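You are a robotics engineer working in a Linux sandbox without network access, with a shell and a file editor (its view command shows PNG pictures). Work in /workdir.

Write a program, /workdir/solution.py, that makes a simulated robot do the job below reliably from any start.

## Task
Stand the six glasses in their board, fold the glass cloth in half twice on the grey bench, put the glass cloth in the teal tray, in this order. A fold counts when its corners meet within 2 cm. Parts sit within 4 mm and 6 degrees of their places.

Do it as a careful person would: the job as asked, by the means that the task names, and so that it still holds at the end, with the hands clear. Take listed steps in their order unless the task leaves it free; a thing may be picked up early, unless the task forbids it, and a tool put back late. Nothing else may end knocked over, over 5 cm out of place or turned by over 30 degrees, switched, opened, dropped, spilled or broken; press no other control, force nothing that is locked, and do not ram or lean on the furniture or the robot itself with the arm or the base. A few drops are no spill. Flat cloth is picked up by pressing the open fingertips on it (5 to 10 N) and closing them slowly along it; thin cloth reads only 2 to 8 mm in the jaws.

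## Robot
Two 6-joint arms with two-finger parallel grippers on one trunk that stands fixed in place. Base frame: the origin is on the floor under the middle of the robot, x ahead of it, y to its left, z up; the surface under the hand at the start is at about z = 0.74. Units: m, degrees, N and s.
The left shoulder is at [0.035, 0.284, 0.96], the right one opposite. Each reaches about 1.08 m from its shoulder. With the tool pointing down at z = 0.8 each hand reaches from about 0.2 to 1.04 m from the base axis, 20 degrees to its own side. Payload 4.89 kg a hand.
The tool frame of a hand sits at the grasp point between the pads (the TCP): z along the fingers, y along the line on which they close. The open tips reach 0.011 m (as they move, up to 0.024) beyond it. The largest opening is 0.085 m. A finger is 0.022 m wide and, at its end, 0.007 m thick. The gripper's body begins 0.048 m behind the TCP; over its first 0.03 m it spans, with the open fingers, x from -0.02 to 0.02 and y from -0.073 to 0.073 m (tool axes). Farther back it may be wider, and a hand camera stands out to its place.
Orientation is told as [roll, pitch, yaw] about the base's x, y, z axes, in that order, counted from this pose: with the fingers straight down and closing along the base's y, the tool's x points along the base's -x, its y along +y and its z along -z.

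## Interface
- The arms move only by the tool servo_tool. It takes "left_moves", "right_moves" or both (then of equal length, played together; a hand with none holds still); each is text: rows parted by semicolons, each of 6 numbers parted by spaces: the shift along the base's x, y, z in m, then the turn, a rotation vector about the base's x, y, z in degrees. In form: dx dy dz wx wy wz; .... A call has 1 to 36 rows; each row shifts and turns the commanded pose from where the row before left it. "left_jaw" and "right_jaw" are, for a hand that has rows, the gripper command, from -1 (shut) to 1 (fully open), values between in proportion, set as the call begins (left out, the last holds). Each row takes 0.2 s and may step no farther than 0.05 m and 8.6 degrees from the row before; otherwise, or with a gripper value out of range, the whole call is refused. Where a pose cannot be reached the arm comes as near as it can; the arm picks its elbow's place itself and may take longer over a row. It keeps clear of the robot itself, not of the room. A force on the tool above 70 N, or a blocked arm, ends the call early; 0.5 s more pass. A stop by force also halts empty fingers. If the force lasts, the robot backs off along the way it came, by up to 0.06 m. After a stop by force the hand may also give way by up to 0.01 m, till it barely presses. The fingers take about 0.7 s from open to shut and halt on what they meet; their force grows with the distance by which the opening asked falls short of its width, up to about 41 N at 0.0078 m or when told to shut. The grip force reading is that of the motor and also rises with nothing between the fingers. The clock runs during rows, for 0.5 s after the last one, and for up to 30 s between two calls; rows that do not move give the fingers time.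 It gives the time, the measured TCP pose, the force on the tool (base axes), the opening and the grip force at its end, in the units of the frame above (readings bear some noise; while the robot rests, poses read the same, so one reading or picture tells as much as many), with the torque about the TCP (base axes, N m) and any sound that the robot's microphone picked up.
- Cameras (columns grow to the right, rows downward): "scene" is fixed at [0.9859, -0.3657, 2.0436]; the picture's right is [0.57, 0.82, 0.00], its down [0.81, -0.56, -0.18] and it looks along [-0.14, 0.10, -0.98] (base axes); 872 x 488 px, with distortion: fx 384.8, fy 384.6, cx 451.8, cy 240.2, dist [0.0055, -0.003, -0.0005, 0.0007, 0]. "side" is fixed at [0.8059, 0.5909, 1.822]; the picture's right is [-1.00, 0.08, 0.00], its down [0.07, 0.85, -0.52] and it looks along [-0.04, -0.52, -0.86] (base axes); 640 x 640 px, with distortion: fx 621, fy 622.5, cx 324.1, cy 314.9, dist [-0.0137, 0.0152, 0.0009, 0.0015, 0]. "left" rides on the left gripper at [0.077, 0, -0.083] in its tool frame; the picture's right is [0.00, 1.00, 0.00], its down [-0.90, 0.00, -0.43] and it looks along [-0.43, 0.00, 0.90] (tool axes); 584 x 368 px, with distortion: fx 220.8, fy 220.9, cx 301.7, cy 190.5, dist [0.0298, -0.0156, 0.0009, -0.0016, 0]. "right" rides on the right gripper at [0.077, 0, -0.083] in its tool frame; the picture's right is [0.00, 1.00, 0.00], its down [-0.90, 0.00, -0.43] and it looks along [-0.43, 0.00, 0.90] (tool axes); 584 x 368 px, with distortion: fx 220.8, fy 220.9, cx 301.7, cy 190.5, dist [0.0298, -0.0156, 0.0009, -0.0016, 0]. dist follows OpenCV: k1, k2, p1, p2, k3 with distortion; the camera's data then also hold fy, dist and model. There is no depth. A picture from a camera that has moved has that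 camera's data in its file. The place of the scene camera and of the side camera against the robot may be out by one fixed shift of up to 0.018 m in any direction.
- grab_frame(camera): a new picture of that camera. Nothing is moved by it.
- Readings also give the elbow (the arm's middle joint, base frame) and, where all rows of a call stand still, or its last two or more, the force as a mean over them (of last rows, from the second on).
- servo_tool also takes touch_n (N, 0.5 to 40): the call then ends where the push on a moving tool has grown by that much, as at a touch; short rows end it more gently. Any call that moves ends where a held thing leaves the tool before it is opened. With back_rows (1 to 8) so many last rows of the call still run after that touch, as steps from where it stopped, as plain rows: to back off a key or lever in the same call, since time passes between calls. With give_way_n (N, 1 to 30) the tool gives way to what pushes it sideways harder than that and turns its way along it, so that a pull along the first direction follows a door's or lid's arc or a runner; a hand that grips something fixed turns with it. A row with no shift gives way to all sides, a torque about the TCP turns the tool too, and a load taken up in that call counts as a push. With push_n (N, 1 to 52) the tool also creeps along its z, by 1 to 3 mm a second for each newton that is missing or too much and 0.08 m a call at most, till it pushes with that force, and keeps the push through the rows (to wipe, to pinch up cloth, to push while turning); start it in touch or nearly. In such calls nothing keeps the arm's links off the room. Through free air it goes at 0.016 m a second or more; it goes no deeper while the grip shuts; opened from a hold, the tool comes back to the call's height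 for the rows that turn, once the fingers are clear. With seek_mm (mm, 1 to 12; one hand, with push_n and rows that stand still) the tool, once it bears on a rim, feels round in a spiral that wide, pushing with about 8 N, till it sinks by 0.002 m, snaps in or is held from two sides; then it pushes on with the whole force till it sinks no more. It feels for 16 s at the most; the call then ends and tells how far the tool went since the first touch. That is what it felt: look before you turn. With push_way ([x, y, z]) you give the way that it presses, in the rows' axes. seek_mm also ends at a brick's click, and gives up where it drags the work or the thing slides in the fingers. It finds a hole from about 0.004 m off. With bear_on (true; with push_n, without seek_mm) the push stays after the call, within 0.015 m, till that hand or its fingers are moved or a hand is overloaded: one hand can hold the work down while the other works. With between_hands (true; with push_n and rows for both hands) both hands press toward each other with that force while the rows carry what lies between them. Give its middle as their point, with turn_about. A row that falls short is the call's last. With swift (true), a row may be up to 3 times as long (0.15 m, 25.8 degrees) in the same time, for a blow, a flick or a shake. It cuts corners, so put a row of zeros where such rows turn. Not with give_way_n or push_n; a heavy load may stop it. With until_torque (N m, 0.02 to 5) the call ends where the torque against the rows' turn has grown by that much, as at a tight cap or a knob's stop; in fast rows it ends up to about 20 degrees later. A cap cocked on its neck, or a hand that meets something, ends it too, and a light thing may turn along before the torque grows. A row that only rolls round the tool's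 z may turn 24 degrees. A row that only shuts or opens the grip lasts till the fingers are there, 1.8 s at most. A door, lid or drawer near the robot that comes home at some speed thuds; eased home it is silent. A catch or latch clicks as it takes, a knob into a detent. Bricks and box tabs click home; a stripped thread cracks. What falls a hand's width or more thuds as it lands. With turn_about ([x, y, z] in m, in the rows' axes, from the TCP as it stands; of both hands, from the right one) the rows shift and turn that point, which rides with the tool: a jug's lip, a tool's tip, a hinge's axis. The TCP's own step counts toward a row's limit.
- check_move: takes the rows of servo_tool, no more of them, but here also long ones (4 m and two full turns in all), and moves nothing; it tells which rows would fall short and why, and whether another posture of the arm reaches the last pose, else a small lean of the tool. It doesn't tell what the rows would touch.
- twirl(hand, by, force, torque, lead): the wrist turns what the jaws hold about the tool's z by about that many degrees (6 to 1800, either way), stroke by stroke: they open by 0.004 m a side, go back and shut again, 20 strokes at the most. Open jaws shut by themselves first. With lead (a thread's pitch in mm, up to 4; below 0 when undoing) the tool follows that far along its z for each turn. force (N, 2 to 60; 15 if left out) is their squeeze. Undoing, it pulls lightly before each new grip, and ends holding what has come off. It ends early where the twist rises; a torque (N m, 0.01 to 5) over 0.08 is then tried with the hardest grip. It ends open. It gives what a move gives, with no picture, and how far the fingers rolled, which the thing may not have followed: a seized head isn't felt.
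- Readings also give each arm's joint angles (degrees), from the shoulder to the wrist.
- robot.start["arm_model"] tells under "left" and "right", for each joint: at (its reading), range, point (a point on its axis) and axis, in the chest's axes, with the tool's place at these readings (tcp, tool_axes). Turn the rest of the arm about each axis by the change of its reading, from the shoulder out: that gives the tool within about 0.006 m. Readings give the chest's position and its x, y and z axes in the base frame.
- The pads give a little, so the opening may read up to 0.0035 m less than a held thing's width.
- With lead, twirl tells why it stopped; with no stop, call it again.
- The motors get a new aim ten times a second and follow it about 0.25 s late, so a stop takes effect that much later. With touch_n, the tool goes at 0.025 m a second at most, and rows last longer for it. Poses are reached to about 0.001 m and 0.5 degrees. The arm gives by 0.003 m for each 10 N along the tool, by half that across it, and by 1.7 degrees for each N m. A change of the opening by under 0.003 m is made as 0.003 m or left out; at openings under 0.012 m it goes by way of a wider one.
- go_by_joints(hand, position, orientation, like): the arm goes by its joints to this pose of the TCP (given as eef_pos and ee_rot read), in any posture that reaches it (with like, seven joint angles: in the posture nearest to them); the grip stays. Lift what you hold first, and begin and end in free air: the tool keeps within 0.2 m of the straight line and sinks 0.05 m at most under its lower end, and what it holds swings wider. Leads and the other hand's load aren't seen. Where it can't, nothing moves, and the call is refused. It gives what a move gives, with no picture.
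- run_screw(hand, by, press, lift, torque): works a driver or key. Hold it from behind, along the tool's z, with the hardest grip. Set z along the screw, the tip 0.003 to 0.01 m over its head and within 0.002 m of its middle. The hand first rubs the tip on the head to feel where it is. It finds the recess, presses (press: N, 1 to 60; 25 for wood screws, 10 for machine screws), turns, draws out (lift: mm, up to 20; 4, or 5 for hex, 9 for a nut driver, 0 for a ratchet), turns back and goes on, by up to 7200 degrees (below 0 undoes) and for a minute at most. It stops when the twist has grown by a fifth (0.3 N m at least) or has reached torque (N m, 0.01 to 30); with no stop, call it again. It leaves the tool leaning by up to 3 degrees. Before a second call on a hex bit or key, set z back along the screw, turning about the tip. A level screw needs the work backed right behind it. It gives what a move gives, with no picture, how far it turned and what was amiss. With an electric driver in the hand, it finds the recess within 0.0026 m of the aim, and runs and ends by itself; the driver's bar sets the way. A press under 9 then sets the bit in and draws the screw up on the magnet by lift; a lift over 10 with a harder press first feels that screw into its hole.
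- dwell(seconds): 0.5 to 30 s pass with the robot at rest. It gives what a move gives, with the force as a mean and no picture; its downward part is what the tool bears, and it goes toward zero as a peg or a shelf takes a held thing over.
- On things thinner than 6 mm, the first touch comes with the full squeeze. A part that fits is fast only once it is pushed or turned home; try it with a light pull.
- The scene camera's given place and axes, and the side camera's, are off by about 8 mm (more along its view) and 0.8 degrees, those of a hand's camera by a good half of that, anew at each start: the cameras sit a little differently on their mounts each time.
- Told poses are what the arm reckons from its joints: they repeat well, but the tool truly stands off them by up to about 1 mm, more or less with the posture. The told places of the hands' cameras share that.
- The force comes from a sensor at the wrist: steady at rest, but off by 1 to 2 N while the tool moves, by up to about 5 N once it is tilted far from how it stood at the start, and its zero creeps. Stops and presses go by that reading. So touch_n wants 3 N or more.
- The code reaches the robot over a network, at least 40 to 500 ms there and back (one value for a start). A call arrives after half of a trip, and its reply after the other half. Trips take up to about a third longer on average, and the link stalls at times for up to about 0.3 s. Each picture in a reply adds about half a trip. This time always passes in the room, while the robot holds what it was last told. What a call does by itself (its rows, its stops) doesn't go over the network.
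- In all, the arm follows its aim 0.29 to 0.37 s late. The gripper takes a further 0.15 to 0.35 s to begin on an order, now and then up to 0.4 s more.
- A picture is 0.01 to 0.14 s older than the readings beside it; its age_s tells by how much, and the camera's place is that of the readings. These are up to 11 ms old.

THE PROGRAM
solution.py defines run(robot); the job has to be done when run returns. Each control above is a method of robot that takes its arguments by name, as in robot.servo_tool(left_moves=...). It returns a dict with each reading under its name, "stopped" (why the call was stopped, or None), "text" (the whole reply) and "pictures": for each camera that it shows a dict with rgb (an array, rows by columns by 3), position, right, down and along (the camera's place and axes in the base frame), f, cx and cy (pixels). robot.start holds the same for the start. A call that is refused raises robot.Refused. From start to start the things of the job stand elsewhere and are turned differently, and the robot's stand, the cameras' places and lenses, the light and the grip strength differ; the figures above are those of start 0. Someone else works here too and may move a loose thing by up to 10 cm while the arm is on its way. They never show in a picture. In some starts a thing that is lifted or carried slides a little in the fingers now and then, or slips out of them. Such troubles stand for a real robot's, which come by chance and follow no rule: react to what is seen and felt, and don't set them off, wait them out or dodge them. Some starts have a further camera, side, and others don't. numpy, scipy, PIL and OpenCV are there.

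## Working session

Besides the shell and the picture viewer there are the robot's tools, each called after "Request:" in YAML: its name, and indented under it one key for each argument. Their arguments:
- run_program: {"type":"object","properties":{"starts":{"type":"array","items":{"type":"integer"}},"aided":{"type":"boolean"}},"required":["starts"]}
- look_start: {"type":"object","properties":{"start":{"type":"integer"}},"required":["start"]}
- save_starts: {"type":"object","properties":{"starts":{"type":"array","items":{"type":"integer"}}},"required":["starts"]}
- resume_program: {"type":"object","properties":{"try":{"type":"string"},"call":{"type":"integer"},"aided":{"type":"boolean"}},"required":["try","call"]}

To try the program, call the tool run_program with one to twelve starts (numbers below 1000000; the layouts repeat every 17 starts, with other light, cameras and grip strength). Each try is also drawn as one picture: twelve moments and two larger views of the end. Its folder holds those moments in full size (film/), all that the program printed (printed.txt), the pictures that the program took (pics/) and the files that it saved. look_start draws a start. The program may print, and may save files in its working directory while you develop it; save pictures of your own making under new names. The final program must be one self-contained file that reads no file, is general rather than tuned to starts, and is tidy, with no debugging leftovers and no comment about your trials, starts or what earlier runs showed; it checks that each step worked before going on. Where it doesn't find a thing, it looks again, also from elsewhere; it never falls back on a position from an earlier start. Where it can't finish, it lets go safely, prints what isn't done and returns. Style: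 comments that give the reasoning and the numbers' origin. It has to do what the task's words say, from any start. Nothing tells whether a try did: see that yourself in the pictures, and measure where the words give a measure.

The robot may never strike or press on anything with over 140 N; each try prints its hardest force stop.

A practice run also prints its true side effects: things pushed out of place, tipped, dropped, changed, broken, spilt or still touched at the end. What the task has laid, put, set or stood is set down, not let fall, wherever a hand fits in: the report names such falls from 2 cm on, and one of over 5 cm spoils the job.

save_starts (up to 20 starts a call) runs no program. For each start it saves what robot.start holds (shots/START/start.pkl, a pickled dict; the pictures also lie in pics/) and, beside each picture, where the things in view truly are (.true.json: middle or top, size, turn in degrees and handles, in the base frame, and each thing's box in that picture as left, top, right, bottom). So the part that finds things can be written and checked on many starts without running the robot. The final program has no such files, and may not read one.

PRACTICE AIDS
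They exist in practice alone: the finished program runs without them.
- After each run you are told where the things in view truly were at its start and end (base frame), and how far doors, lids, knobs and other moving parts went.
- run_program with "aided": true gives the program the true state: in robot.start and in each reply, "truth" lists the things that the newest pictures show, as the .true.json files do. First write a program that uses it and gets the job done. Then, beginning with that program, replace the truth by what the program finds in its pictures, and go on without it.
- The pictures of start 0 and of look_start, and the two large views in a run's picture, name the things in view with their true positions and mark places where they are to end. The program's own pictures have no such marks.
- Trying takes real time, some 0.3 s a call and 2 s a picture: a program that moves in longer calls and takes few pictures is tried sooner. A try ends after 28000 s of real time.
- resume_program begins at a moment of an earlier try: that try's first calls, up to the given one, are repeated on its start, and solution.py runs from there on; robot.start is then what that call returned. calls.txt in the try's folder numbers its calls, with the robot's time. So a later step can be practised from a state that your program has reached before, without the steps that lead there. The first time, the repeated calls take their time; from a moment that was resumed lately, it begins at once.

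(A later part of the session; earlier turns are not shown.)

```bash
cd /workdir; cat dev/cl.sh; W=190 bash dev/cl.sh 050_start51 050_start60 050_start62
```

```text
#!/bin/bash
# compact cloth log
for d in "$@"; do echo "== $d"; f=$(ls -d /workdir/runs/$d | head -1)/log.txt; (grep -q GLASSES $f && sed -n '/GLASSES/,$p' $f || cat $f) | grep -vE "${X:-GLASSES|done|TROUBLE}" | awk '/span/{l=$0;next} {if(l){print l;l=""} print}' | python3 -c "
import sys,re
for l in sys.stdin:
    l=re.sub(r' real=\d+','',l.rstrip()); l=re.sub(r'(?<![\d.])(-?[01]\.\d+)(?![\d.]* ?(N|mm|cm2|come))',lambda m:'%d'%round(1000*float(m.group(1))),l) if not re.search('pull|err|moved|flaps',l) else l
    l=re.sub(r'(\d\.\d)\d{4,}',r'\1',l); l=re.sub(r'\s+',' ',l).replace(', ',',').replace('[ ','[')
    print(l[:${W:-150}])"; done
== 050_start51
[117 t=222] found [[655,-59,755],[741,-106,742],[697,-146,794],[507,-246,744]] open 260 top 800
 flat? crooked 49 depth 0..0.169 width [0. 0. 0. 118 180 218 240 250 251]
 corner [533 -240] 17
 pinch w35 right 1.5 mm 7.5 N
 [125 t=239.7] STOP stopped in row 23 (right hand): the held thing left the tool; the commanded pose is now th
!mishap stopped in row 23 (right hand): the held thing left the tool; the commanded pose is now the measured one
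[134 t=256] found [[557,-209,744],[693,-173,743],[617,-217,745],[656,-310,741]] open 190 top 812
 flat? crooked 39 depth 0..0.139 width [0. 0. 0. 0. 0. 209 204 215 204]
 corner [666 -170] -7
 moved? gone 0.0 come 15.3 cm2
 pinch w35 right 2.0 mm 8.2 N
[144 t=284] tail [[891,-242,772],[905,-254,900],[759,-163,743],[640,-268,756]] open 210 top 978
 tail [641 -268] 107 length 259
[153 t=304] found gaps [-35 2 1]@[922 -226] [-118 -104 14]@[640 -268] open 250 top 812
 corner [662 -271] -2
 pinch w35 right 0.0 mm 6.9 N
 pinch w39 right 1.5 mm 8.0 N
!mishap the cloth slipped from the fingers
[177 t=362] found gaps [-36 2 1]@[922 -226] [-126 -113 0]@[632 -275] open 260 top 812
 flat? crooked 56 depth 0..0.159 width [0. 0. 0. 0. 76 120 248 252 272]
 corner [761 -188] -80
 moved? gone 0.0 come 22.6 cm2
 pinch w35 right 2.0 mm 8.6 N
[189 t=396] tail [[520,-240,745],[597,-284,756],[922,-315,955],[830,-273,742]] open 330 top 966
 tail [519 -241] 97 length 383
 pinch w35 left 2.7 mm 6.8 N
 span 0.513 pull 2.2
[212 t=440] taut [[607,265,1075],[596,101,908],[608,-297,1061],[595,-110,867]] open 140 top 1079
 lane y -10 inside 50 room 16 slant 0
[216 t=452] drawn [[747,273,753],[562,102,741],[747,-285,741],[542,-104,745]] open 530 top 760
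[221 t=460] found [[749,270,747],[560,111,741],[752,-263,746],[541,-98,745]] open 550 top 761
 flaps [[[0.563,0.112],[0.756,-0.268]],[[0.54,-0.098],[0.75,0.272]]] [0.97 -0.49] 0.426 100.1
 pinch w35 left 2.0 mm 8.1 N right 2.4 mm 7.1 N
 span 0.373 pull 3.9
[233 t=487] taut [[598,193,811],[594,185,1059],[579,-235,1081],[621,-229,815]] open 100 top 1084
 lane y -90 inside 35 room 0 slant 0
[237 t=500] drawn [[524,123,747],[758,111,743],[745,-306,755],[536,-310,745]] open 850 top 762
[242 t=509] found [[523,123,747],[744,111,744],[746,-302,756],[536,-310,745]] open 860 top 762
 flat? crooked 4 depth 254..0.272 width [430 430 430 430 430 430 432 432 436]
[242 t=509] line err across/along [-5.1 6.5] [-3.1 -3.6] open 0.86 top 0.762
 moved? gone 0.1 come 4.4 cm2
 left aim 5.5 right aim -4.5 pinch w35 left 2.4 mm 9.5 N true [-128 60] moved [20 -12] right 2.4 mm 9.6 N true [-49 135] moved [12 -14]
 left lines -32.5 33.5
 right lines -37.0 33.5
[255 t=528] hung gaps [40 -11 2]@[654 128] [19 -4 4]@[684 -303] open 140 top 918
 lane y -30 inside 60 room 61 slant 0
[259 t=539] drawn gaps [3 7 7]@[545 194] [-1 7 7]@[543 -240 ] open 500 top 763
[264 t=548] found gaps [2 7 7]@[544 194] [-2 7 7]@[542 -240 ] open 510 top 749
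 oversize [-10. -8. -5. -5. -5. -2. -1. 1. 3.] [4. 4. 3. 3. 1. 1. 0. 1. 1. 1. -0. -0. 2. 1. 1.]
[264 t=548] centre err along -2.8 across -10.2 open 0.51 top 0.749
 moved? gone 0.0 come 18.5 cm2
 left aim 1.5 right aim 2.0 pinch w45 left 4.1 mm 8.0 N true [-202 -205 194 186] moved [17 21 -21 -22] right 2.4 mm 8.6 N true [-199 -191 197 200] moved [21 22 -17 -21]
 left lines -32.0 29.0
 right lines -37.5 31.5
 right aim -5.0 pinch w42 right 4.1 mm 7.9 N true [-192 -180] moved [1 6]
 right lines -34.5 31.5
[285 t=585] hung x[0 8 1 -8] y[17 0 -4 -11] z[0 -6 -7 14] 3D 32 2D 29 at [528 -28 778] open 60 top 994
 lane y -40 inside 50 room 51 slant 0
[290 t=601] drawn x[-5 -3 -4 11] y[-3 -2 5 -1] z[7 -1 -3 -3] 3D 19 2D 16 at [539 -112 744] open 240 top 766
[295 t=615] found x[-5 -3 -3 12] y[-3 -1 6 -2] z[7 -1 -3 -3] 3D 20 2D 17 at [539 -110 744] open 250 top 759
 oversize [2. 2. 2. 1. 1. 1. 2. 1. -1.] [1. 3. 4. 4. 4. 6. 6. 8. 7. 6. 6. 8. 7. 7. 6.]
 close 297
 pin [np.float64(-400),np.float64(800)]
 retaken [(3.6,np.float64(-200)),(4.8,np.float64(1600))]
[306 t=631] retaken x[-5 -3 -3 12] y[-3 -1 6 -2] z[7 -1 -3 -3] 3D 20 2D 17 at [533 -109 744] open 250 top 762
[308 t=635] hung x[-17 0 3 14] y[-4 4 -1 2] z[4 -2 -4 1] 3D 32 2D 32 at [719 -110 779] open 50 top 998
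 lane y -40 inside 50 room 51 slant 0
[312 t=648] drawn x[-3 -3 -3 7] y[-1 2 2 -3] z[7 -1 -2 -4] 3D 15 2D 11 at [536 -112 745] open 240 top 765
[317 t=661] found x[-4 -4 -3 11] y[0 2 2 -3] z[8 -1 -3 -3] 3D 19 2D 16 at [541 -116 744] open 250 top 759
 oversize [-1. -0. 1. -1. 1. -1. 1. 2. 1.] [7. 6. 6. 4. 4. 4. 4. 4. 4. 4. 4. 4. 4. 3. 1.]
 close 319
 tray [0 0 -39] 985
 pin [np.float64(200)]
 retaken [(4.8,np.float64(200))]
[330 t=682] retaken x[-4 -4 -3 11] y[0 1 1 -3] z[8 -1 -3 -3] 3D 19 2D 16 at [539 -116 744] open 240 top 761
[333 t=694] laid x[-1 -3 -2 5] y[-1 2 2 -3] z[9 -1 -3 -5] 3D 15 2D 9 at [594 -462 750 ] open 250 top 764
[338 t=704] found x[-1 -3 -2 5] y[-1 2 2 -3] z[9 -1 -3 -5] 3D 15 2D 9 at [594 -462 750 ] open 260 top 759
 oversize [1. 2. 2. 1. 1. 1. 1. 1. 2.] [1. 1. 2. 1. 2. 2. 2. 0. 1. 1. 3. 2. 2. 3. 4.]
 close 340
== 050_start60
[117 t=245] found [[714,-16,759],[785,-84,742],[727,-116,787],[610,-210,741]] open 260 top 794
 flat? crooked 50 depth 0..0.173 width [0. 0. 0. 162 189 220 249 268 264]
 corner [788 -140 ] 3
 moved? gone 0.0 come 6.1 cm2
 pinch w35 right 3.5 mm 7.0 N
[127 t=275] tail [[613,-176,741],[763,-226,741],[899,-299,970],[747,-302,749]] open 250 top 974
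 tail [612 -176] 75 length 324
[136 t=297] found [[612,-176,741],[762,-226,741],[868,-249,754],[746,-298,747]] open 290 top 783
 corner [638 -193] -39
 pinch w35 right 5.5 mm 10.3 N
[147 t=328] tail [[924,-338,959],[827,-286,741],[553,-208,741],[671,-327,741]] open 280 top 969
 tail [554 -209] 102 length 364
 pinch w35 left 2.0 mm 7.3 N
 span 0.491 pull 1.9
[169 t=371] taut [[612,-295,1071],[610,-120,860],[607,252,1079],[618,47,872]] open 120 top 1082
 lane y -30 inside 50 room 70 slant 0
[173 t=384] drawn [[747,-304,752],[541,-134,741],[747,240,757],[550,37,741]] open 540 top 761
[178 t=393] found [[791,-289,746],[542,-134,741],[756,235,752],[550,37,741]] open 580 top 767
 flaps [[[0.549,0.039],[0.789,-0.292]],[[0.542,-0.133],[0.756,0.237]]] [-0.12 1. ] 0.428 100.7
 moved? gone 0.0 come 30.5 cm2
 pinch w35 left 7.5 mm 7.4 N right 2.3 mm 8.2 N
 span 0.381 pull 3.4
[191 t=420] taut [[595,-236,811],[596,-215,1056],[618,207,1095],[615,193,836]] open 100 top 1095
 lane y 60 inside 50 room 37 slant 0
[195 t=433] drawn [[533,-157,745],[772,-133,745],[794,291,768],[551,278,741]] open 850 top 771
[200 t=443] found [[534,-157,745],[806,-136,765],[815,286,742],[553,278,741]] open 920 top 765
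 flat? crooked 7 depth 273..0.299 width [418 421 422 426 428 430 434 435 442]
[200 t=443] line err across/along [-8. 4.9] [-10.4 8.8] open 0.92 top 0.765
 moved? gone 0.0 come 5.5 cm2
 left aim 7.5 right aim -10.5 pinch w35 left 2.3 mm 7.9 N true [-130 114] moved [17 0] right 3.5 mm 8.0 N true [-109 129] moved [14 -18]
 left lines -32.5 34.0
 right lines -36.0 34.5
[212 t=466] hung [[654,-161,775],[706,-148,785],[718,272,775],[711,266,774]] open 150 top 918
 lane y -30 inside 60 room 130 slant 0
[216 t=478] drawn gaps [0 -5 7]@[542 -249] [-1 -5 0]@[544 186] open 490 top 763
[221 t=487] found gaps [0 -5 7]@[542 -249] [-1 -4 0]@[544 186] open 500 top 754
 oversize [-15. -11. -10. -8. -7. -4. -1. 1. 4.] [4. 6. 4. 3. 3. 1. -0. 1. -2. -0. 1. 1. 1. 3. 1.]
[221 t=487] centre err along -2.0 across -15.8 open 0.5 top 0.754
 moved? gone 0.0 come 17.8 cm2
 left aim -5.5 right aim 0.0 pinch w45 left 7.2 mm 8.1 N true [-198 -193 198 192] moved [18 19 -20 -31] right 2.9 mm 9.2 N true [-193 -187 203 198] moved [20 31 -18 -19]
 left lines -36.5 33.0
 right lines -22.5 35.0
 left aim -2.0 right aim 1.5 pinch w42 left 6.4 mm 7.0 N true [-188 -192] moved [16 16] right 4.1 mm 7.9 N true [-194 -190] moved [1 1]
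 left lines -35.0 33.0
 right lines -30.5 37.0
 left aim -3.0 right aim 1.5 pinch w39 left 4.1 mm 8.1 N true [-186 -191] moved [13 13] right 4.3 mm 7.9 N true [-195 -190] moved [1 1]
 left lines -35.0 33.0
 right lines -32.0 37.0
 right aim 3.5 pinch w36 right 4.3 mm 7.8 N true [-192 190] moved [1 0]
[263 t=564] hung x[-11 10 -3 4] y[-20 3 8 10] z[7 -5 -1 -2] 3D 35 2D 34 at [528 -24 775] open 60 top 991
 lane y -40 inside 50 room 96 slant 0
[268 t=581] drawn x[9 -3 -2 -4] y[-6 6 -3 1] z[-4 -3 2 4] 3D 17 2D 17 at [535 -112 745] open 250 top 765
[273 t=595] found x[9 -3 -2 -4] y[-6 6 -3 1] z[-4 -3 2 4] 3D 17 2D 17 at [535 -112 745] open 260 top 759
 oversize [5. 4. 4. 4. 4. 3. 4. 5. 7.] [9. 9. 9. 7. 6. 7. 6. 6. 4. 6. 4. 4. 6. 6. 3.]
 close 275
 moved? gone 0.0 come 11.4 cm2
 pin [np.float64(100),np.float64(300)]
 retaken [(3.5,np.float64(0)),(4.1,np.float64(1200))]
[284 t=613] retaken x[9 -3 -2 -4] y[-6 7 -3 2] z[-4 -4 2 4] 3D 17 2D 17 at [528 -112 744] open 250 top 762
[286 t=617] hung x[16 -2 -6 -8] y[-5 7 -2 1] z[1 -4 0 3] 3D 25 2D 25 at [723 -115 779] open 50 top 998
 lane y -40 inside 50 room 95 slant 0
[290 t=630] drawn x[5 -2 -2 -3] y[-7 2 0 4] z[-5 -4 3 4] 3D 16 2D 14 at [534 -114 746] open 260 top 763
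[295 t=643] found x[6 -2 -1 -3] y[-7 2 0 4] z[-5 -4 3 4] 3D 17 2D 14 at [533 -114 746] open 270 top 756
 oversize [5. 4. 5. 3. 2. 4. 4. 4. 5.] [10. 9. 9. 9. 9. 9. 7. 7. 7. 6. 4. 4. 6. 4. 4.]
 close 297
 tray [0 -0. -141] 989
 pin [np.float64(-500)]
 retaken [(3.2,np.float64(-800))]
[308 t=666] retaken x[6 -2 -1 -3] y[-7 2 0 4] z[-5 -4 3 4] 3D 17 2D 14 at [529 -114 746] open 250 top 764
[311 t=678] laid x[-7 3 2 4] y[2 -1 1 -2] z[-5 -4 4 5] 3D 15 2D 11 at [856 -376 750 ] open 250 top 767
[316 t=688] found x[-7 3 2 3] y[2 0 1 -2] z[-5 -4 3 5] 3D 15 2D 11 at [856 -376 750 ] open 260 top 759
 oversize [4. 2. 2. 0. 1. 2. 2. 3. 5.] [2. 3. 3. 3. 3. 2. 2. 4. 4. 4. 4. 4. 5. 4. 5.]
 close 318
== 050_start62
[153 t=277] found [[760,72,750],[822,9,741],[804,-22,783],[684,-133,741]] open 240 top 800
 flat? crooked 62 depth 0..0.173 width [0. 0. 0. 104 136 195 236 248 267]
 corner [800 54] 63
 pinch w35 right 10.8 mm 9.0 N
[163 t=301] tail [[947,-269,787],[921,-251,922],[739,-158,741],[688,-128,741]] open 310 top 992
 tail [687 -129] 98 length 288
[172 t=320] found gaps [36 -3 0]@[955 -260 ] [-51 29 0]@[688 -129] open 320 top 798
 corner [706 -146] -38
 pinch w35 right 2.7 mm 7.5 N
[183 t=352] tail [[722,-87,741],[585,-145,741],[815,-211,751],[964,-267,945]] open 380 top 963
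 tail [585 -146] 106 length 378
 pinch w35 left 0.0 mm 7.7 N
 pinch w39 left 0.9 mm 7.5 N
 pinch w43 left 2.7 mm 8.2 N
 span 0.497 pull 1.5
[216 t=412] taut [[659,79,851],[660,255,1079],[666,-108,854],[642,-275,1044]] open 170 top 1079
 lane y 70 inside 47 room 0 slant 0
[220 t=424] drawn [[578,168,743],[797,344,758],[584,-20,741],[769,-186,748]] open 570 top 769
[225 t=432] found [[574,179,743],[808,337,742],[587,-14,741],[793,-163,750]] open 590 top 765
 flaps [[[0.575,0.181],[0.797,-0.168]],[[0.587,-0.014],[0.804,0.339]]] [0.98 -0.03] 0.414 99.0
 pinch w35 left 1.2 mm 8.6 N right 2.7 mm 8.5 N
 pinch w39 left 4.5 mm 8.0 N
 span 0.381 pull 2.8
[244 t=467] taut [[643,190,1067],[645,190,816],[659,-239,818],[656,-214,1100]] open 100 top 1100
 lane y 110 inside 5 room 2 slant 0
[248 t=479] drawn [[779,318,743],[544,321,750],[541,-111,741],[791,-80,779]] open 880 top 779
[253 t=487] found [[780,316,751],[544,321,750],[541,-111,741],[785,-86,775]] open 900 top 775
 flat? crooked 4 depth 256..0.271 width [436 436 434 434 436 434 436 436 437]
[253 t=487] line err across/along [-3.8 -0.9] [-3.6 -1.8] open 0.9 top 0.775
 moved? gone 0.2 come 1.4 cm2
 left aim 0.5 right aim -2.5 pinch w35 left 2.4 mm 9.3 N true [-128 75] moved [17 -16] right 2.7 mm 7.5 N true [-87 129] moved [11 -17]
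 left lines -34.0 32.5
 right lines -35.5 35.0
[265 t=506] hung gaps [26 3 4]@[710 320] [6 7 3]@[692 -106] open 100 top 918
 lane y 30 inside 60 room 50 slant 0
[269 t=516] drawn gaps [-2 -3 9]@[600 249] [0 -1 2]@[592 -185] open 500 top 767
[274 t=524] found gaps [-3 -3 8]@[600 249] [0 -1 2]@[592 -185] open 510 top 753
 oversize [-5. -5. -2. -5. -3. -2. -2. -1. -1.] [4. 4. 4. 3. 1. 3. 2. 3. 3. 4. 3. 1. 1. -0. -0.]
[274 t=524] centre err along -0.6 across -8.4 open 0.51 top 0.753
 moved? gone 0.0 come 21.5 cm2
 left aim 2.5 right aim -1.0 pinch w45 left 4.5 mm 8.9 N true [-203 -200 197 198] moved [19 19 -15 -15] right 4.8 mm 7.5 N true [-199 -200 201 198] moved [15 15 -19 -19]
 left lines -31.5 34.0
 right lines -40.0 34.0
 right aim -4.0 pinch w42 right 6.0 mm 7.8 N true [-192 -189] moved [7 10]
 right lines -26.5 35.5
 right aim 6.0 pinch w39 right 7.2 mm 8.8 N true [197 194] moved [1 1]
 right lines -34.0 33.0
 right aim 0.0 pinch w36 right 4.8 mm 7.6 N true [196 193] moved [0 0]
[312 t=580] hung x[4 -1 -6 3] y[0 11 -4 -6] z[-2 3 2 -4] 3D 19 2D 17 at [599 30 774] open 50 top 993
 lane y 10 inside 50 room 50 slant 0
[317 t=596] drawn x[-2 -2 8 -4] y[4 2 -8 4] z[-1 8 -5 -4] 3D 19 2D 17 at [585 -53 746] open 250 top 767
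[322 t=608] found x[-2 -2 7 -4] y[3 1 -8 4] z[-1 8 -5 -4] 3D 18 2D 16 at [586 -53 746] open 260 top 759
 oversize [4. 4. 5. 4. 4. 2. 4. 4. 2.] [6. 6. 6. 6. 5. 4. 6. 6. 7. 9. 9. 10. 10. 12. 12.]
 close 324
 moved? gone 0.2 come 5.7 cm2
 pin [np.float64(-800),np.float64(1700)]
 retaken [(3.6,np.float64(-1400)),(5.7,np.float64(1000))]
[333 t=624] retaken x[-1 -2 8 -4] y[4 2 -8 4] z[-1 8 -5 -4] 3D 19 2D 17 at [580 -53 746] open 250 top 760
[335 t=628] hung x[1 -10 5 4] y[7 -3 -3 -2] z[-3 8 -1 -3] 3D 18 2D 15 at [777 -58 777] open 50 top 995
 lane y 10 inside 50 room 50 slant 0
[339 t=639] drawn x[-1 0 2 -2] y[1 2 -5 0] z[-1 8 -6 -2] 3D 16 2D 7 at [582 -57 747] open 250 top 760
[344 t=651] found x[0 0 2 -2] y[2 2 -4 1] z[-1 8 -6 -2] 3D 15 2D 6 at [582 -58 747] open 270 top 755
 oversize [4. 4. 5. 4. 4. 4. 5. 4. 5.] [7. 6. 7. 6. 5. 6. 6. 4. 6. 7. 6. 6. 6. 6. 7.]
 close 346
 tray [0 1 21] 984
 pin [np.float64(600)]
 retaken [(3.9,np.float64(500))]
[357 t=670] retaken x[0 0 2 -2] y[2 2 -4 1] z[-1 8 -6 -2] 3D 15 2D 6 at [581 -58 747] open 250 top 762
[360 t=681] laid x[-1 2 0 -3] y[2 1 -3 1] z[0 9 -5 -2] 3D 15 2D 5 at [620 -424 750 ] open 250 top 775
[365 t=690] found x[0 2 0 -2] y[2 1 -3 1] z[0 8 -6 -3] 3D 15 2D 5 at [619 -424 751] open 260 top 759
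 oversize [4. 3. 5. 2. 3. 1. 3. 1. 1.] [3. 5. 5. 5. 5. 5. 5. 5. 4. 3. 5. 5. 3. 5. 5.]
 close 367
```

```bash
cd /workdir; X='GLASSES|done|TROUBLE|moved\?|lane|lines' W=170 bash dev/cl.sh 050_start54 050_start56 050_start58 050_start59
```

```text
== 050_start54
[117 t=207] found [[799,18,756],[896,-15,742],[862,-78,783],[759,-196,742]] open 270 top 805
 flat? crooked 54 depth 0..0.188 width [0. 0. 94 180 198 207 250 236 230 ]
 corner [918 -101] 17
 pinch w35 right 3.2 mm 7.9 N
 [125 t=222.8] STOP stopped in row 4 (right hand): the held thing left the tool; the commanded pose is now the
!mishap stopped in row 4 (right hand): the held thing left the tool; the commanded pose is now the measured one
[134 t=236] found [[799,18,756],[896,-15,742],[881,-76,770],[762,-199,742]] open 280 top 805
 flat? crooked 65 depth 0..0.205 width [0. 0. 188 202 194 188 203 222 228]
 corner [920 -112] 6
 pinch w35 right 2.9 mm 9.1 N
[144 t=263] tail [[656,-58,741],[760,-47,741],[967,-147,939],[813,-159,745]] open 300 top 966
 tail [656 -59] 94 length 322
[153 t=282] found [[656,-58,741],[760,-47,741],[898,-90,742],[811,-157,746]] open 350 top 795
 corner [678 -72] -33
 pinch w35 right 3.2 mm 8.2 N
[164 t=315] tail [[967,-212,971],[846,-196,741],[569,-117,741],[651,-178,741]] open 330 top 971
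 tail [572 -113] 104 length 384
 pinch w35 left 2.3 mm 8.0 N
 span 0.508 pull 1.9
[186 t=351] taut [[656,-300,1075],[664,-85,879],[652,264,1079],[662,75,863]] open 140 top 1079
[190 t=363] drawn [[796,-238,754],[607,-27,741],[792,322,758],[588,136,741]] open 510 top 762
[195 t=371] found [[799,-230,758],[607,-27,741],[829,302,741],[588,135,741]] open 610 top 758
 flaps [[[0.589,0.138],[0.805,-0.236]],[[0.607,-0.029],[0.829,0.301]]] [0.98 -0.05] 0.431 101.1
 pinch w35 left 5.6 mm 7.6 N right 10.8 mm 7.6 N
 span 0.379 pull 4.1
[207 t=396] taut [[646,-250,1087],[675,-233,832],[667,196,812],[646,174,1056]] open 100 top 1087
[211 t=408] drawn [[824,-197,765],[604,-194,741],[583,243,746],[823,220,746]] open 840 top 765
[216 t=416] found [[877,-192,745],[604,-193,741],[583,243,746],[841,217,766]] open 930 top 766
 flat? crooked 8 depth 273..0.296 width [421 422 424 428 430 432 436 436 440 ]
[216 t=416] line err across/along [-4.6 10.2] [-7.2 3.1] open 0.93 top 0.766
 left aim 1.0 right aim -4.5 pinch w35 left 4.8 mm 7.7 N true [-129 100] moved [15 -13] right 2.3 mm 7.3 N true [-125 127] moved [3 -18]
[228 t=436] hung gaps [13 -5 2]@[760 -187] [41 -16 12]@[745 232] open 130 top 918
[232 t=447] drawn gaps [0 6 1]@[593 -241] [0 10 8]@[594 191] open 500 top 763
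[237 t=455] found gaps [0 7 2]@[593 -241] [-1 10 8]@[594 191] open 500 top 754
 oversize [-12. -10. -7. -5. -4. -2. -2. 1. 4.] [6. 6. 6. 4. 3. 1. 1. -0. 1. -0. -0. 1. 1. 2. -2.]
[237 t=455] centre err along 0.5 across -13.4 open 0.5 top 0.754
 left aim -2.5 right aim 5.5 pinch w45 left 3.2 mm 7.9 N true [-200 -203 207 196] moved [10 17 -15 -19] right 3.6 mm 9.7 N true [-212 -201 195 198] moved [15 19 -10 -17]
[249 t=478] hung x[4 -10 -20 24] y[-14 -12 25 1] z[-6 8 8 -11] 3D 54 2D 50 at [606 -14 765] open 70 top 990
[254 t=494] drawn x[6 7 2 -15] y[1 -4 -26 30] z[0 -2 3 -3] 3D 58 2D 58 at [578 46 744] open 270 top 763
[259 t=507] found x[6 7 2 -16] y[1 -4 -26 30] z[0 -2 3 -3] 3D 58 2D 58 at [579 46 744] open 280 top 760
 oversize [2. 5. 9. 12. 14. 14. 15. 1. 2.] [9. 12. 13. 15. 15. 15. 15. 16. 18. 17. 19. 18. 18. 19. 19.]
 close 261
 pin [np.float64(300),np.float64(900)]
 retaken [(4.0,np.float64(1300)),(2.0,np.float64(600))]
[270 t=523] retaken x[6 7 2 -16] y[1 -4 -26 30] z[0 -1 4 -2] 3D 58 2D 58 at [574 46 743] open 270 top 760
[272 t=527] hung gaps [7 -32 5]@[782 76] [17 10 0]@[781 35] open 70 top 997
[276 t=538] drawn gaps [14 -39 5]@[566 50 ] [-3 -15 4]@[584 29] open 280 top 761
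[281 t=550] found gaps [15 -39 5]@[567 50 ] [-2 -16 4]@[584 30 ] open 300 top 761
 oversize [8. 15. 19. 23. 24. 29. 12. 14. 1.] [7. 9. 9. 10. 13. 16. 18. 19. 20. 22. 22. 25. 26. 30. 31.]
 close 283
 pin [np.float64(400),np.float64(400)]
 retaken [(4.0,np.float64(400)),(2.0,np.float64(-100))]
[292 t=567] retaken gaps [15 -40 4]@[564 49] [-3 -15 4]@[581 29] open 280 top 761
[294 t=570] hung gaps [4 -39 5]@[772 66] [-22 -9 2]@[785 29] open 70 top 995
[298 t=582] drawn gaps [-17 21 5]@[563 49] [28 -84 4]@[551 101] open 290 top 761
[303 t=594] found gaps [-17 21 5]@[563 49] [28 -84 4]@[551 101] open 300 top 760
 oversize [12. 19. 24. 27. 26. 24. 12. 16. 19.] [6. 9. 7. 9. 13. 17. 19. 19. 21. 23. 24. 28. 30. 31. 36.]
 close 305
 pin [np.float64(500),np.float64(100)]
 retaken [(3.6,np.float64(1000)),(2.0,np.float64(300))]
[314 t=611] retaken gaps [-17 21 4]@[560 49] [27 -85 4]@[548 102] open 280 top 761
[316 t=614] hung gaps [0 -43 6]@[769 60 ] [-19 -5 2]@[781 23] open 60 top 995
[320 t=626] drawn gaps [-15 19 6]@[564 46] [28 -82 5]@[551 98] open 280 top 760
[325 t=639] found gaps [-15 19 6]@[564 46] [28 -82 5]@[551 98] open 290 top 759
 oversize [10. 17. 23. 24. 26. 26. 10. 12. 15.] [6. 8. 9. 11. 13. 17. 17. 20. 20. 22. 24. 26. 30. 32. 34.]
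 close 327
 flat? crooked 55 depth 0..0.187 width [0. 0. 0. 228 238 247 250 253 236]
 corner [782 143] 41
 pinch w35 right 7.5 mm 9.0 N
[338 t=671] tail gaps [5 1 2]@[901 -119] [-87 -3 24]@[966 -170 ] open 110 top 971
 tail [1048 -163] 106 length 107
[347 t=690] partly gaps [6 2 1]@[904 -116] [-125 37 5]@[992 -186] open 180 top 800
[350 t=693] found gaps [6 2 1]@[904 -116] [-125 37 5]@[992 -186] open 180 top 800
== 050_start56
[177 t=299] found [[790,32,752],[822,-57,742],[776,-72,796],[632,-120,741]] open 240 top 798
 flat? crooked 46 depth 0..0.158 width [0. 0. 0. 94 160 206 231 250 252]
 corner [801 -103] -18
 pinch w35 right 3.5 mm 9.3 N
[187 t=326] tail [[722,-256,741],[895,-270,807],[895,-309,1004],[785,-325,744]] open 180 top 1004
 tail [723 -252] 99 length 184
[196 t=344] found [[720,-256,741],[965,-271,741],[907,-241,805],[793,-323,759]] open 200 top 807
 corner [750 -257] 2
 pinch w35 right 2.6 mm 8.4 N
[207 t=371] tail [[923,-325,969],[766,-236,750],[568,-131,743],[633,-220,741]] open 340 top 969
 tail [567 -130] 103 length 377
 pinch w35 left 1.9 mm 9.0 N
 span 0.510 pull 1.9
[230 t=407] taut [[607,-304,1079],[595,-47,1012],[607,261,1082],[604,67,861]] open 170 top 1082
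[234 t=418] drawn [[745,-320,757],[683,-67,744],[748,240,760],[536,49,748]] open 480 top 782
[239 t=426] found [[743,-321,755],[678,-85,745],[770,202,755],[534,35,747]] open 540 top 779
 flaps [[[0.533,0.037],[0.749,-0.326]],[[0.606,-0.076],[0.774,0.203]]] [-0.19 0.98] 0.326 182.5
[248 t=434] found [[743,-321,755],[678,-85,745],[770,202,755],[534,35,747]] open 540 top 779
 flat? crooked 69 depth 0..0.290 width [151 172 192 215 231 252 274 289 257]
 corner [561 32] -13
 pinch w35 right 1.9 mm 9.1 N
 [256 t=452.8] STOP stopped in row 21 (right hand): the held thing left the tool; the commanded pose is now th
!mishap stopped in row 21 (right hand): the held thing left the tool; the commanded pose is now the measured one
[265 t=463] found [[722,-206,746],[669,51,745],[635,-23,747],[658,-54,752]] open 210 top 818
 flat? crooked 47 depth 0..0.137 width [0. 0. 0. 0. 0. 149 174 200 211]
 corner [634 16] 13
 pinch w35 right 6.7 mm 8.0 N
[276 t=494] tail [[627,-181,748],[599,-280,741],[953,-358,857],[849,-324,835]] open 250 top 969
 tail [597 -273] 109 length 303
[285 t=516] found [[627,-181,748],[599,-280,741],[959,-245,748],[865,-325,750]] open 280 top 815
 corner [620 -264] 24
 pinch w35 right 1.3 mm 7.0 N
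 [293 t=531.8] STOP stopped in row 19 (right hand): the held thing left the tool; the commanded pose is now th
!mishap stopped in row 19 (right hand): the held thing left the tool; the commanded pose is now the measured one
[302 t=546] found gaps [-5 41 21]@[681 -243] [-1 15 2]@[709 -342] open 200 top 802
 flat? crooked 61 depth 0..0.189 width [0. 0. 0. 122 152 152 198 194 189]
 corner [728 -172] 77
 pinch w35 right 7.0 mm 8.8 N
[313 t=572] tail [[920,-237,775],[739,-288,741],[897,-272,831],[899,-276,816]] open 140 top 983
 tail [740 -280] 75 length 161
[322 t=590] found [[925,-223,742],[735,-277,741],[878,-231,742],[884,-253,742]] open 160 top 817
 corner [770 -282] -23
 pinch w35 right 8.0 mm 9.7 N
[334 t=619] tail [[903,-221,741],[923,-328,963],[600,-271,741],[521,-247,752]] open 380 top 971
 tail [519 -247] 99 length 384
 pinch w35 left 0.0 mm 7.5 N
 pinch w39 left 0.0 mm 8.1 N
 pinch w43 left 1.9 mm 8.3 N
 span 0.493 pull 1.5
[368 t=681] taut [[626,-119,871],[613,-295,1071],[621,78,857],[612,247,1064]] open 170 top 1081
[372 t=692] drawn [[552,-142,746],[743,-315,751],[538,58,741],[752,229,750]] open 550 top 770
[377 t=700] found [[547,-150,747],[751,-316,744],[541,52,741],[742,193,751]] open 560 top 767
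== 050_start58
[138 t=231] found [[639,25,749],[738,-10,742],[674,-71,792],[599,-199,741]] open 250 top 800
 flat? crooked 51 depth 0..0.159 width [0. 0. 0. 123 164 246 264 269 252]
 corner [737 -71] 24
 pinch w35 right 4.8 mm 8.0 N
[148 t=258] tail gaps [4 -44 2]@[718 -147] [-48 11 192]@[880 -228] open 140 top 998
 tail [717 -151] 98 length 164
[157 t=276] found gaps [9 -49 2]@[718 -147] [-37 48 70]@[905 -243] open 170 top 811
 corner [738 -168] -49
 pinch w35 right 2.0 mm 8.8 N
[168 t=304] tail [[868,-258,971],[766,-194,742],[455,-210,741],[669,-10,743]] open 460 top 971
 tail [457 -208] 102 length 393
 pinch w35 left 2.7 mm 8.0 N
 span 0.507 pull 1.6
[189 t=341] taut [[559,-297,1079],[541,-103,863],[555,264,1075],[563,77,861]] open 100 top 1079
[193 t=353] drawn [[699,-185,758],[489,5,749],[695,372,754],[489,188,741]] open 570 top 759
[198 t=361] found [[718,-158,741],[491,13,749],[704,367,763],[485,195,741]] open 580 top 763
 flaps [[[0.488,0.198],[0.716,-0.153]],[[0.489,0.017],[0.708,0.374]]] [-0.23 1. ] 0.419 103.5
 pinch w35 left 2.7 mm 9.1 N right 2.4 mm 6.8 N
 span 0.374 pull 3.6
[211 t=383] taut [[555,-222,800],[556,-226,1067],[564,202,1096],[583,168,860]] open 130 top 1096
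[215 t=395] drawn [[475,-219,741],[736,-223,746],[744,198,774],[536,209,741]] open 800 top 774
[220 t=403] found [[475,-219,741],[754,-223,755],[785,198,743],[535,209,741]] open 880 top 757
 flat? crooked 100 depth 0..0.298 width [406 402 400 396 402 409 418 425 388]
 pinch w35 left 4.0 mm 7.2 N right 4.4 mm 8.1 N
 span 0.373 pull 2.7
[231 t=424] taut [[559,-231,817],[557,-227,1081],[570,196,1051],[571,187,832]] open 90 top 1082
[235 t=436] drawn [[484,-229,741],[737,-224,760],[748,196,741],[506,207,741]] open 880 top 761
[240 t=445] found [[484,-229,741],[768,-221,747],[776,193,741],[506,207,741]] open 910 top 755
 flat? crooked 7 depth 271..0.293 width [422 422 423 424 426 427 432 434 438]
[240 t=445] line err across/along [-4.7 6. ] [-6.8 7.8] open 0.91 top 0.755
 left aim 3.5 right aim -9.5 pinch w35 left 2.0 mm 8.7 N true [-129 120] moved [17 -3] right 2.0 mm 7.0 N true [-122 129] moved [12 -21]
[252 t=461] hung gaps [16 6 7]@[625 -236] [16 4 1]@[646 196] open 130 top 919
[256 t=471] drawn gaps [1 -6 6]@[495 -211] [3 -1 1]@[496 226] open 500 top 763
[261 t=479] found gaps [1 -6 6]@[495 -211] [2 -1 1]@[495 226] open 500 top 752
 oversize [-13. -12. -10. -8. -7. -7. -4. -2. -1.] [4. 6. 3. 2. 3. 3. 1. 1. -2. -2. -2. -0. -2. -2. -0.]
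[261 t=479] centre err along -0.5 across -12.6 open 0.5 top 0.752
 left aim -5.0 right aim 1.5 pinch w45 left 4.4 mm 8.6 N true [-193 -193 193 197] moved [21 20 -25 -27] right 2.4 mm 8.2 N true [-191 -195 195 195] moved [25 27 -21 -20]
 left aim -2.5 right aim 2.0 pinch w42 left 3.2 mm 8.9 N true [-193 -193] moved [8 8] right 2.4 mm 7.2 N true [-195 196] moved [6 -8]
 left aim -2.0 pinch w39 left 2.4 mm 9.2 N true [-190 -190] moved [1 1]
[293 t=526] hung gaps [14 0 2]@[490 9] [-14 31 1]@[587 -1] open 70 top 995
[298 t=541] drawn gaps [2 -4 0]@[488 -1] [-2 -23 3]@[454 86] open 270 top 768
[303 t=553] found gaps [3 -3 0]@[487 -1] [-3 -23 3]@[454 86] open 290 top 768
 oversize [-13. 10. 19. 28. 34. 36. 37. 3. -0.] [0. 5. 5. 7. 11. 14. 13. 15. 17. 21. 25. 28. 30. 32. 34.]
 close 305
 pin [np.float64(900),np.float64(300)]
 retaken [(2.4,np.float64(1300)),(2.0,np.float64(100))]
[314 t=568] retaken gaps [3 -3 0]@[485 -1] [-3 -22 3]@[451 86] open 280 top 769
[316 t=572] hung gaps [2 14 3]@[673 1] [-25 -12 5]@[682 91] open 70 top 997
[320 t=583] drawn gaps [-4 -1 2]@[485 1] [-6 -19 3]@[452 87] open 280 top 767
[325 t=596] found gaps [-4 -1 2]@[485 1] [-6 -19 3]@[452 87] open 290 top 767
 oversize [-7. 9. 16. 28. 36. 38. 37. 2. 0.] [5. 6. 8. 9. 12. 15. 17. 18. 21. 23. 26. 29. 32. 36. 36.]
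 close 327
 pin [np.float64(900),np.float64(1100)]
 retaken [(2.7,np.float64(2.6)),(2.0,np.float64(400))]
[336 t=611] retaken gaps [-4 -1 2]@[486 1] [-6 -19 3]@[451 87] open 280 top 767
[338 t=614] hung gaps [0 5 3]@[669 4] [-16 -16 4]@[668 103] open 80 top 1000
[342 t=626] drawn gaps [-2 -3 2]@[484 7] [-7 -19 4]@[451 100 ] open 280 top 768
[347 t=638] found gaps [-2 -3 1]@[485 8] [-7 -19 4]@[452 100 ] open 290 top 768
 oversize [-12. 9. 19. 32. 40. 40. 25. -1. 0.] [2. 5. 6. 8. 11. 17. 17. 20. 22. 24. 27. 32. 35. 38. 40.]
 close 349
 pin [np.float64(900),np.float64(900)]
 retaken [(5.2,np.float64(1900)),(2.0,np.float64(0))]
[358 t=654] retaken gaps [-2 -3 1]@[484 7] [-7 -19 4]@[451 100 ] open 280 top 769
[360 t=657] hung gaps [-17 3 2]@[680 17] [-25 -16 2]@[657 128] open 90 top 1001
[364 t=668] drawn gaps [1 -7 0]@[482 4] [-4 -9 6]@[448 105] open 280 top 771
[369 t=681] found gaps [0 -7 0]@[482 4] [-4 -9 6]@[448 105] open 290 top 771
 oversize [-16. 11. 27. 38. 40. 33. 3. -1. -1.] [2. 3. 5. 7. 9. 15. 14. 16. 19. 23. 28. 29. 34. 39. 40.]
 close 371
 flat? crooked 72 depth 0..0.189 width [0. 0. 0. 207 238 257 267 259 224]
 corner [501 21] 38
 pinch w35 right 0.0 mm 6.6 N
 pinch w39 right 2.7 mm 9.5 N
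[388 t=722] tail gaps [-2 2 1]@[862 -257] [-13 20 2]@[905 -199] open 110 top 971
 tail [948 -193] 85 length 114
[397 t=744] partly gaps [3 0 5]@[885 -239] [-41 51 9]@[926 -199] open 140 top 794
[400 t=747] found gaps [3 0 5]@[885 -239] [-41 51 9]@[926 -199] open 140 top 794
== 050_start59
[128 t=264] found [[795,48,744],[844,-31,741],[831,-75,784],[607,-96,741]] open 260 top 800
 flat? crooked 66 depth 0..0.173 width [0. 0. 82 129 156 230 266 266 268]
 corner [634 -99] -7
 pinch w35 right 1.2 mm 9.0 N
 pinch w39 right 2.0 mm 7.9 N
[145 t=304] tail [[754,-90,749],[653,-79,756],[1013,-109,743],[1014,-229,980]] open 350 top 980
 tail [650 -79] 111 length 373
 pinch w35 left 1.6 mm 7.4 N
!mishap the cloth slipped from the fingers
[168 t=352] found [[801,51,741],[752,86,741],[807,-5,741],[737,-184,744]] open 280 top 790
 flat? crooked 62 depth 0..0.166 width [0. 0. 0. 0. 176 205 251 282 292]
 corner [747 -148] 72
 pinch w35 right 5.6 mm 8.7 N
[178 t=382] tail [[784,-47,741],[665,-128,753],[995,-133,741],[1007,-236,969]] open 360 top 974
 tail [651 -137] 129 length 354
 pinch w35 left 1.2 mm 6.5 N
 pinch w39 left 1.2 mm 8.0 N
 pinch w43 left 1.6 mm 9.1 N
 span 0.476 pull 1.7
[211 t=449] taut [[719,76,860],[721,230,1065],[724,-127,854],[699,-280,1076]] open 160 top 1081
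[215 t=462] drawn [[643,187,741],[849,341,741],[644,-25,741],[840,-168,756]] open 560 top 769
[220 t=472] found [[642,174,741],[859,309,741],[645,-36,741],[857,-169,768]] open 550 top 768
 flaps [[[0.642,0.179],[0.867,-0.177]],[[0.644,-0.034],[0.867,0.323]]] [1. -0.21] 0.421 100.5
 pinch w35 left 2.0 mm 8.3 N right 2.4 mm 7.7 N
 span 0.380 pull 3.0
[233 t=496] taut [[705,186,1067],[710,177,811],[713,-242,816],[707,-225,1104]] open 120 top 1104
[237 t=509] drawn [[885,254,745],[620,248,741],[636,-185,741],[887,-153,783]] open 890 top 783
[242 t=518] found [[900,247,766],[623,248,741],[635,-185,741],[926,-170,749]] open 970 top 766
 flat? crooked 4 depth 295..0.301 width [432 432 433 434 436 436 437 439 438]
[242 t=518] line err across/along [-6.6 -0.3] [-4.4 0.7] open 0.97 top 0.766
 left aim 4.0 right aim -4.0 pinch w35 left 2.4 mm 7.4 N true [-128 129] moved [17 -3] right 2.4 mm 7.7 N true [-129 129] moved [15 -18]
[255 t=542] hung gaps [10 7 1]@[784 251] [18 12 3]@[798 -171] open 110 top 918
[259 t=553] drawn gaps [-1 -6 1]@[645 267] [1 -2 4]@[641 -166] open 490 top 763
[264 t=562] found gaps [-1 -6 1]@[645 267] [1 -2 4]@[641 -166] open 500 top 753
 oversize [-5. -4. -4. -4. -4. -4. -2. -2. 1.] [6. 4. 4. 3. 3. 3. 1. 1. 3. 3. 3. 3. 3. 3. 3.]
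[264 t=562] centre err along 0.6 across -7.7 open 0.5 top 0.753
 left aim 3.5 right aim -0.5 pinch w45 left 4.0 mm 7.7 N true [-205 -199 191 191] moved [17 17 -20 -22] right 5.6 mm 8.2 N true [-194 -194 202 196] moved [20 22 -17 -17]
[276 t=586] hung x[10 8 -24 8] y[-1 -1 6 -4] z[-12 -2 23 -8] 3D 49 2D 35 at [632 55 780 ] open 60 top 990
[281 t=603] drawn x[-4 1 8 -5] y[-1 -1 -6 8] z[-1 2 -1 0] 3D 19 2D 19 at [639 39 742] open 240 top 763
[286 t=617] found x[-4 1 8 -5] y[-2 -1 -6 8] z[-1 2 -1 0] 3D 19 2D 19 at [639 39 742] open 260 top 758
 oversize [5. 4. 5. 4. 2. 4. 4. 4. 5.] [6. 7. 6. 6. 7. 7. 5. 6. 6. 6. 6. 6. 6. 4. 3.]
 close 288
 pin [np.float64(600),np.float64(-700)]
 retaken [(3.6,np.float64(300)),(2.8,np.float64(4.3))]
[297 t=634] retaken x[-5 1 8 -5] y[-2 -1 -6 8] z[-1 2 -1 -1] 3D 19 2D 19 at [637 34 742] open 250 top 761
 [298] ['right hand out of reach,approached as far as the arm can: row 7 (row 7: joint 3 at its end (1 is at the shoulder); short by 30 m and 0 ']
[299 t=636] hung x[-4 1 10 -7] y[-3 0 -3 6] z[-1 2 -1 0] 3D 19 2D 19 at [764 56 742] open 120 top 921
 [301 t=644.0] STOP stopped in row 11 (right hand): the force on the tool passed its limit at 70 N (the readin
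!mishap stopped in row 11 (right hand): the force on the tool passed its limit at 70 N (the readings are from after the stop); the commanded pose is now the measured one
 [302 t=651.8] STOP stopped in row 36 (left hand): the force on the tool passed its limit at 80 N (the reading
[313 t=672] found x[-3 -5 9 -1] y[0 2 -5 3] z[0 2 -1 -1] 3D 16 2D 16 at [771 -65 742] open 150 top 776
 oversize [-56. -55. -53. -53. -53. -62. -64. -65. -80.] [-151. -53. -6. -11. -16. -18. -22. -25. -27. -27. -29. -32. -34. -38. -151.]
 close 315
 flat? crooked 45 depth 0..0.140 width [0. 0. 0. 0. 0. 168 170 172 167]
 corner [797 -49] -32
 pinch w35 right 2.4 mm 8.2 N
[326 t=702] tail [[785,-157,749],[993,-224,777],[989,-301,782],[861,-73,741]] open 240 top 968
 tail [782 -164] 112 length 221
[335 t=722] found [[784,-157,746],[1002,-230,747],[1007,-276,741],[862,-74,741]] open 280 top 791
```

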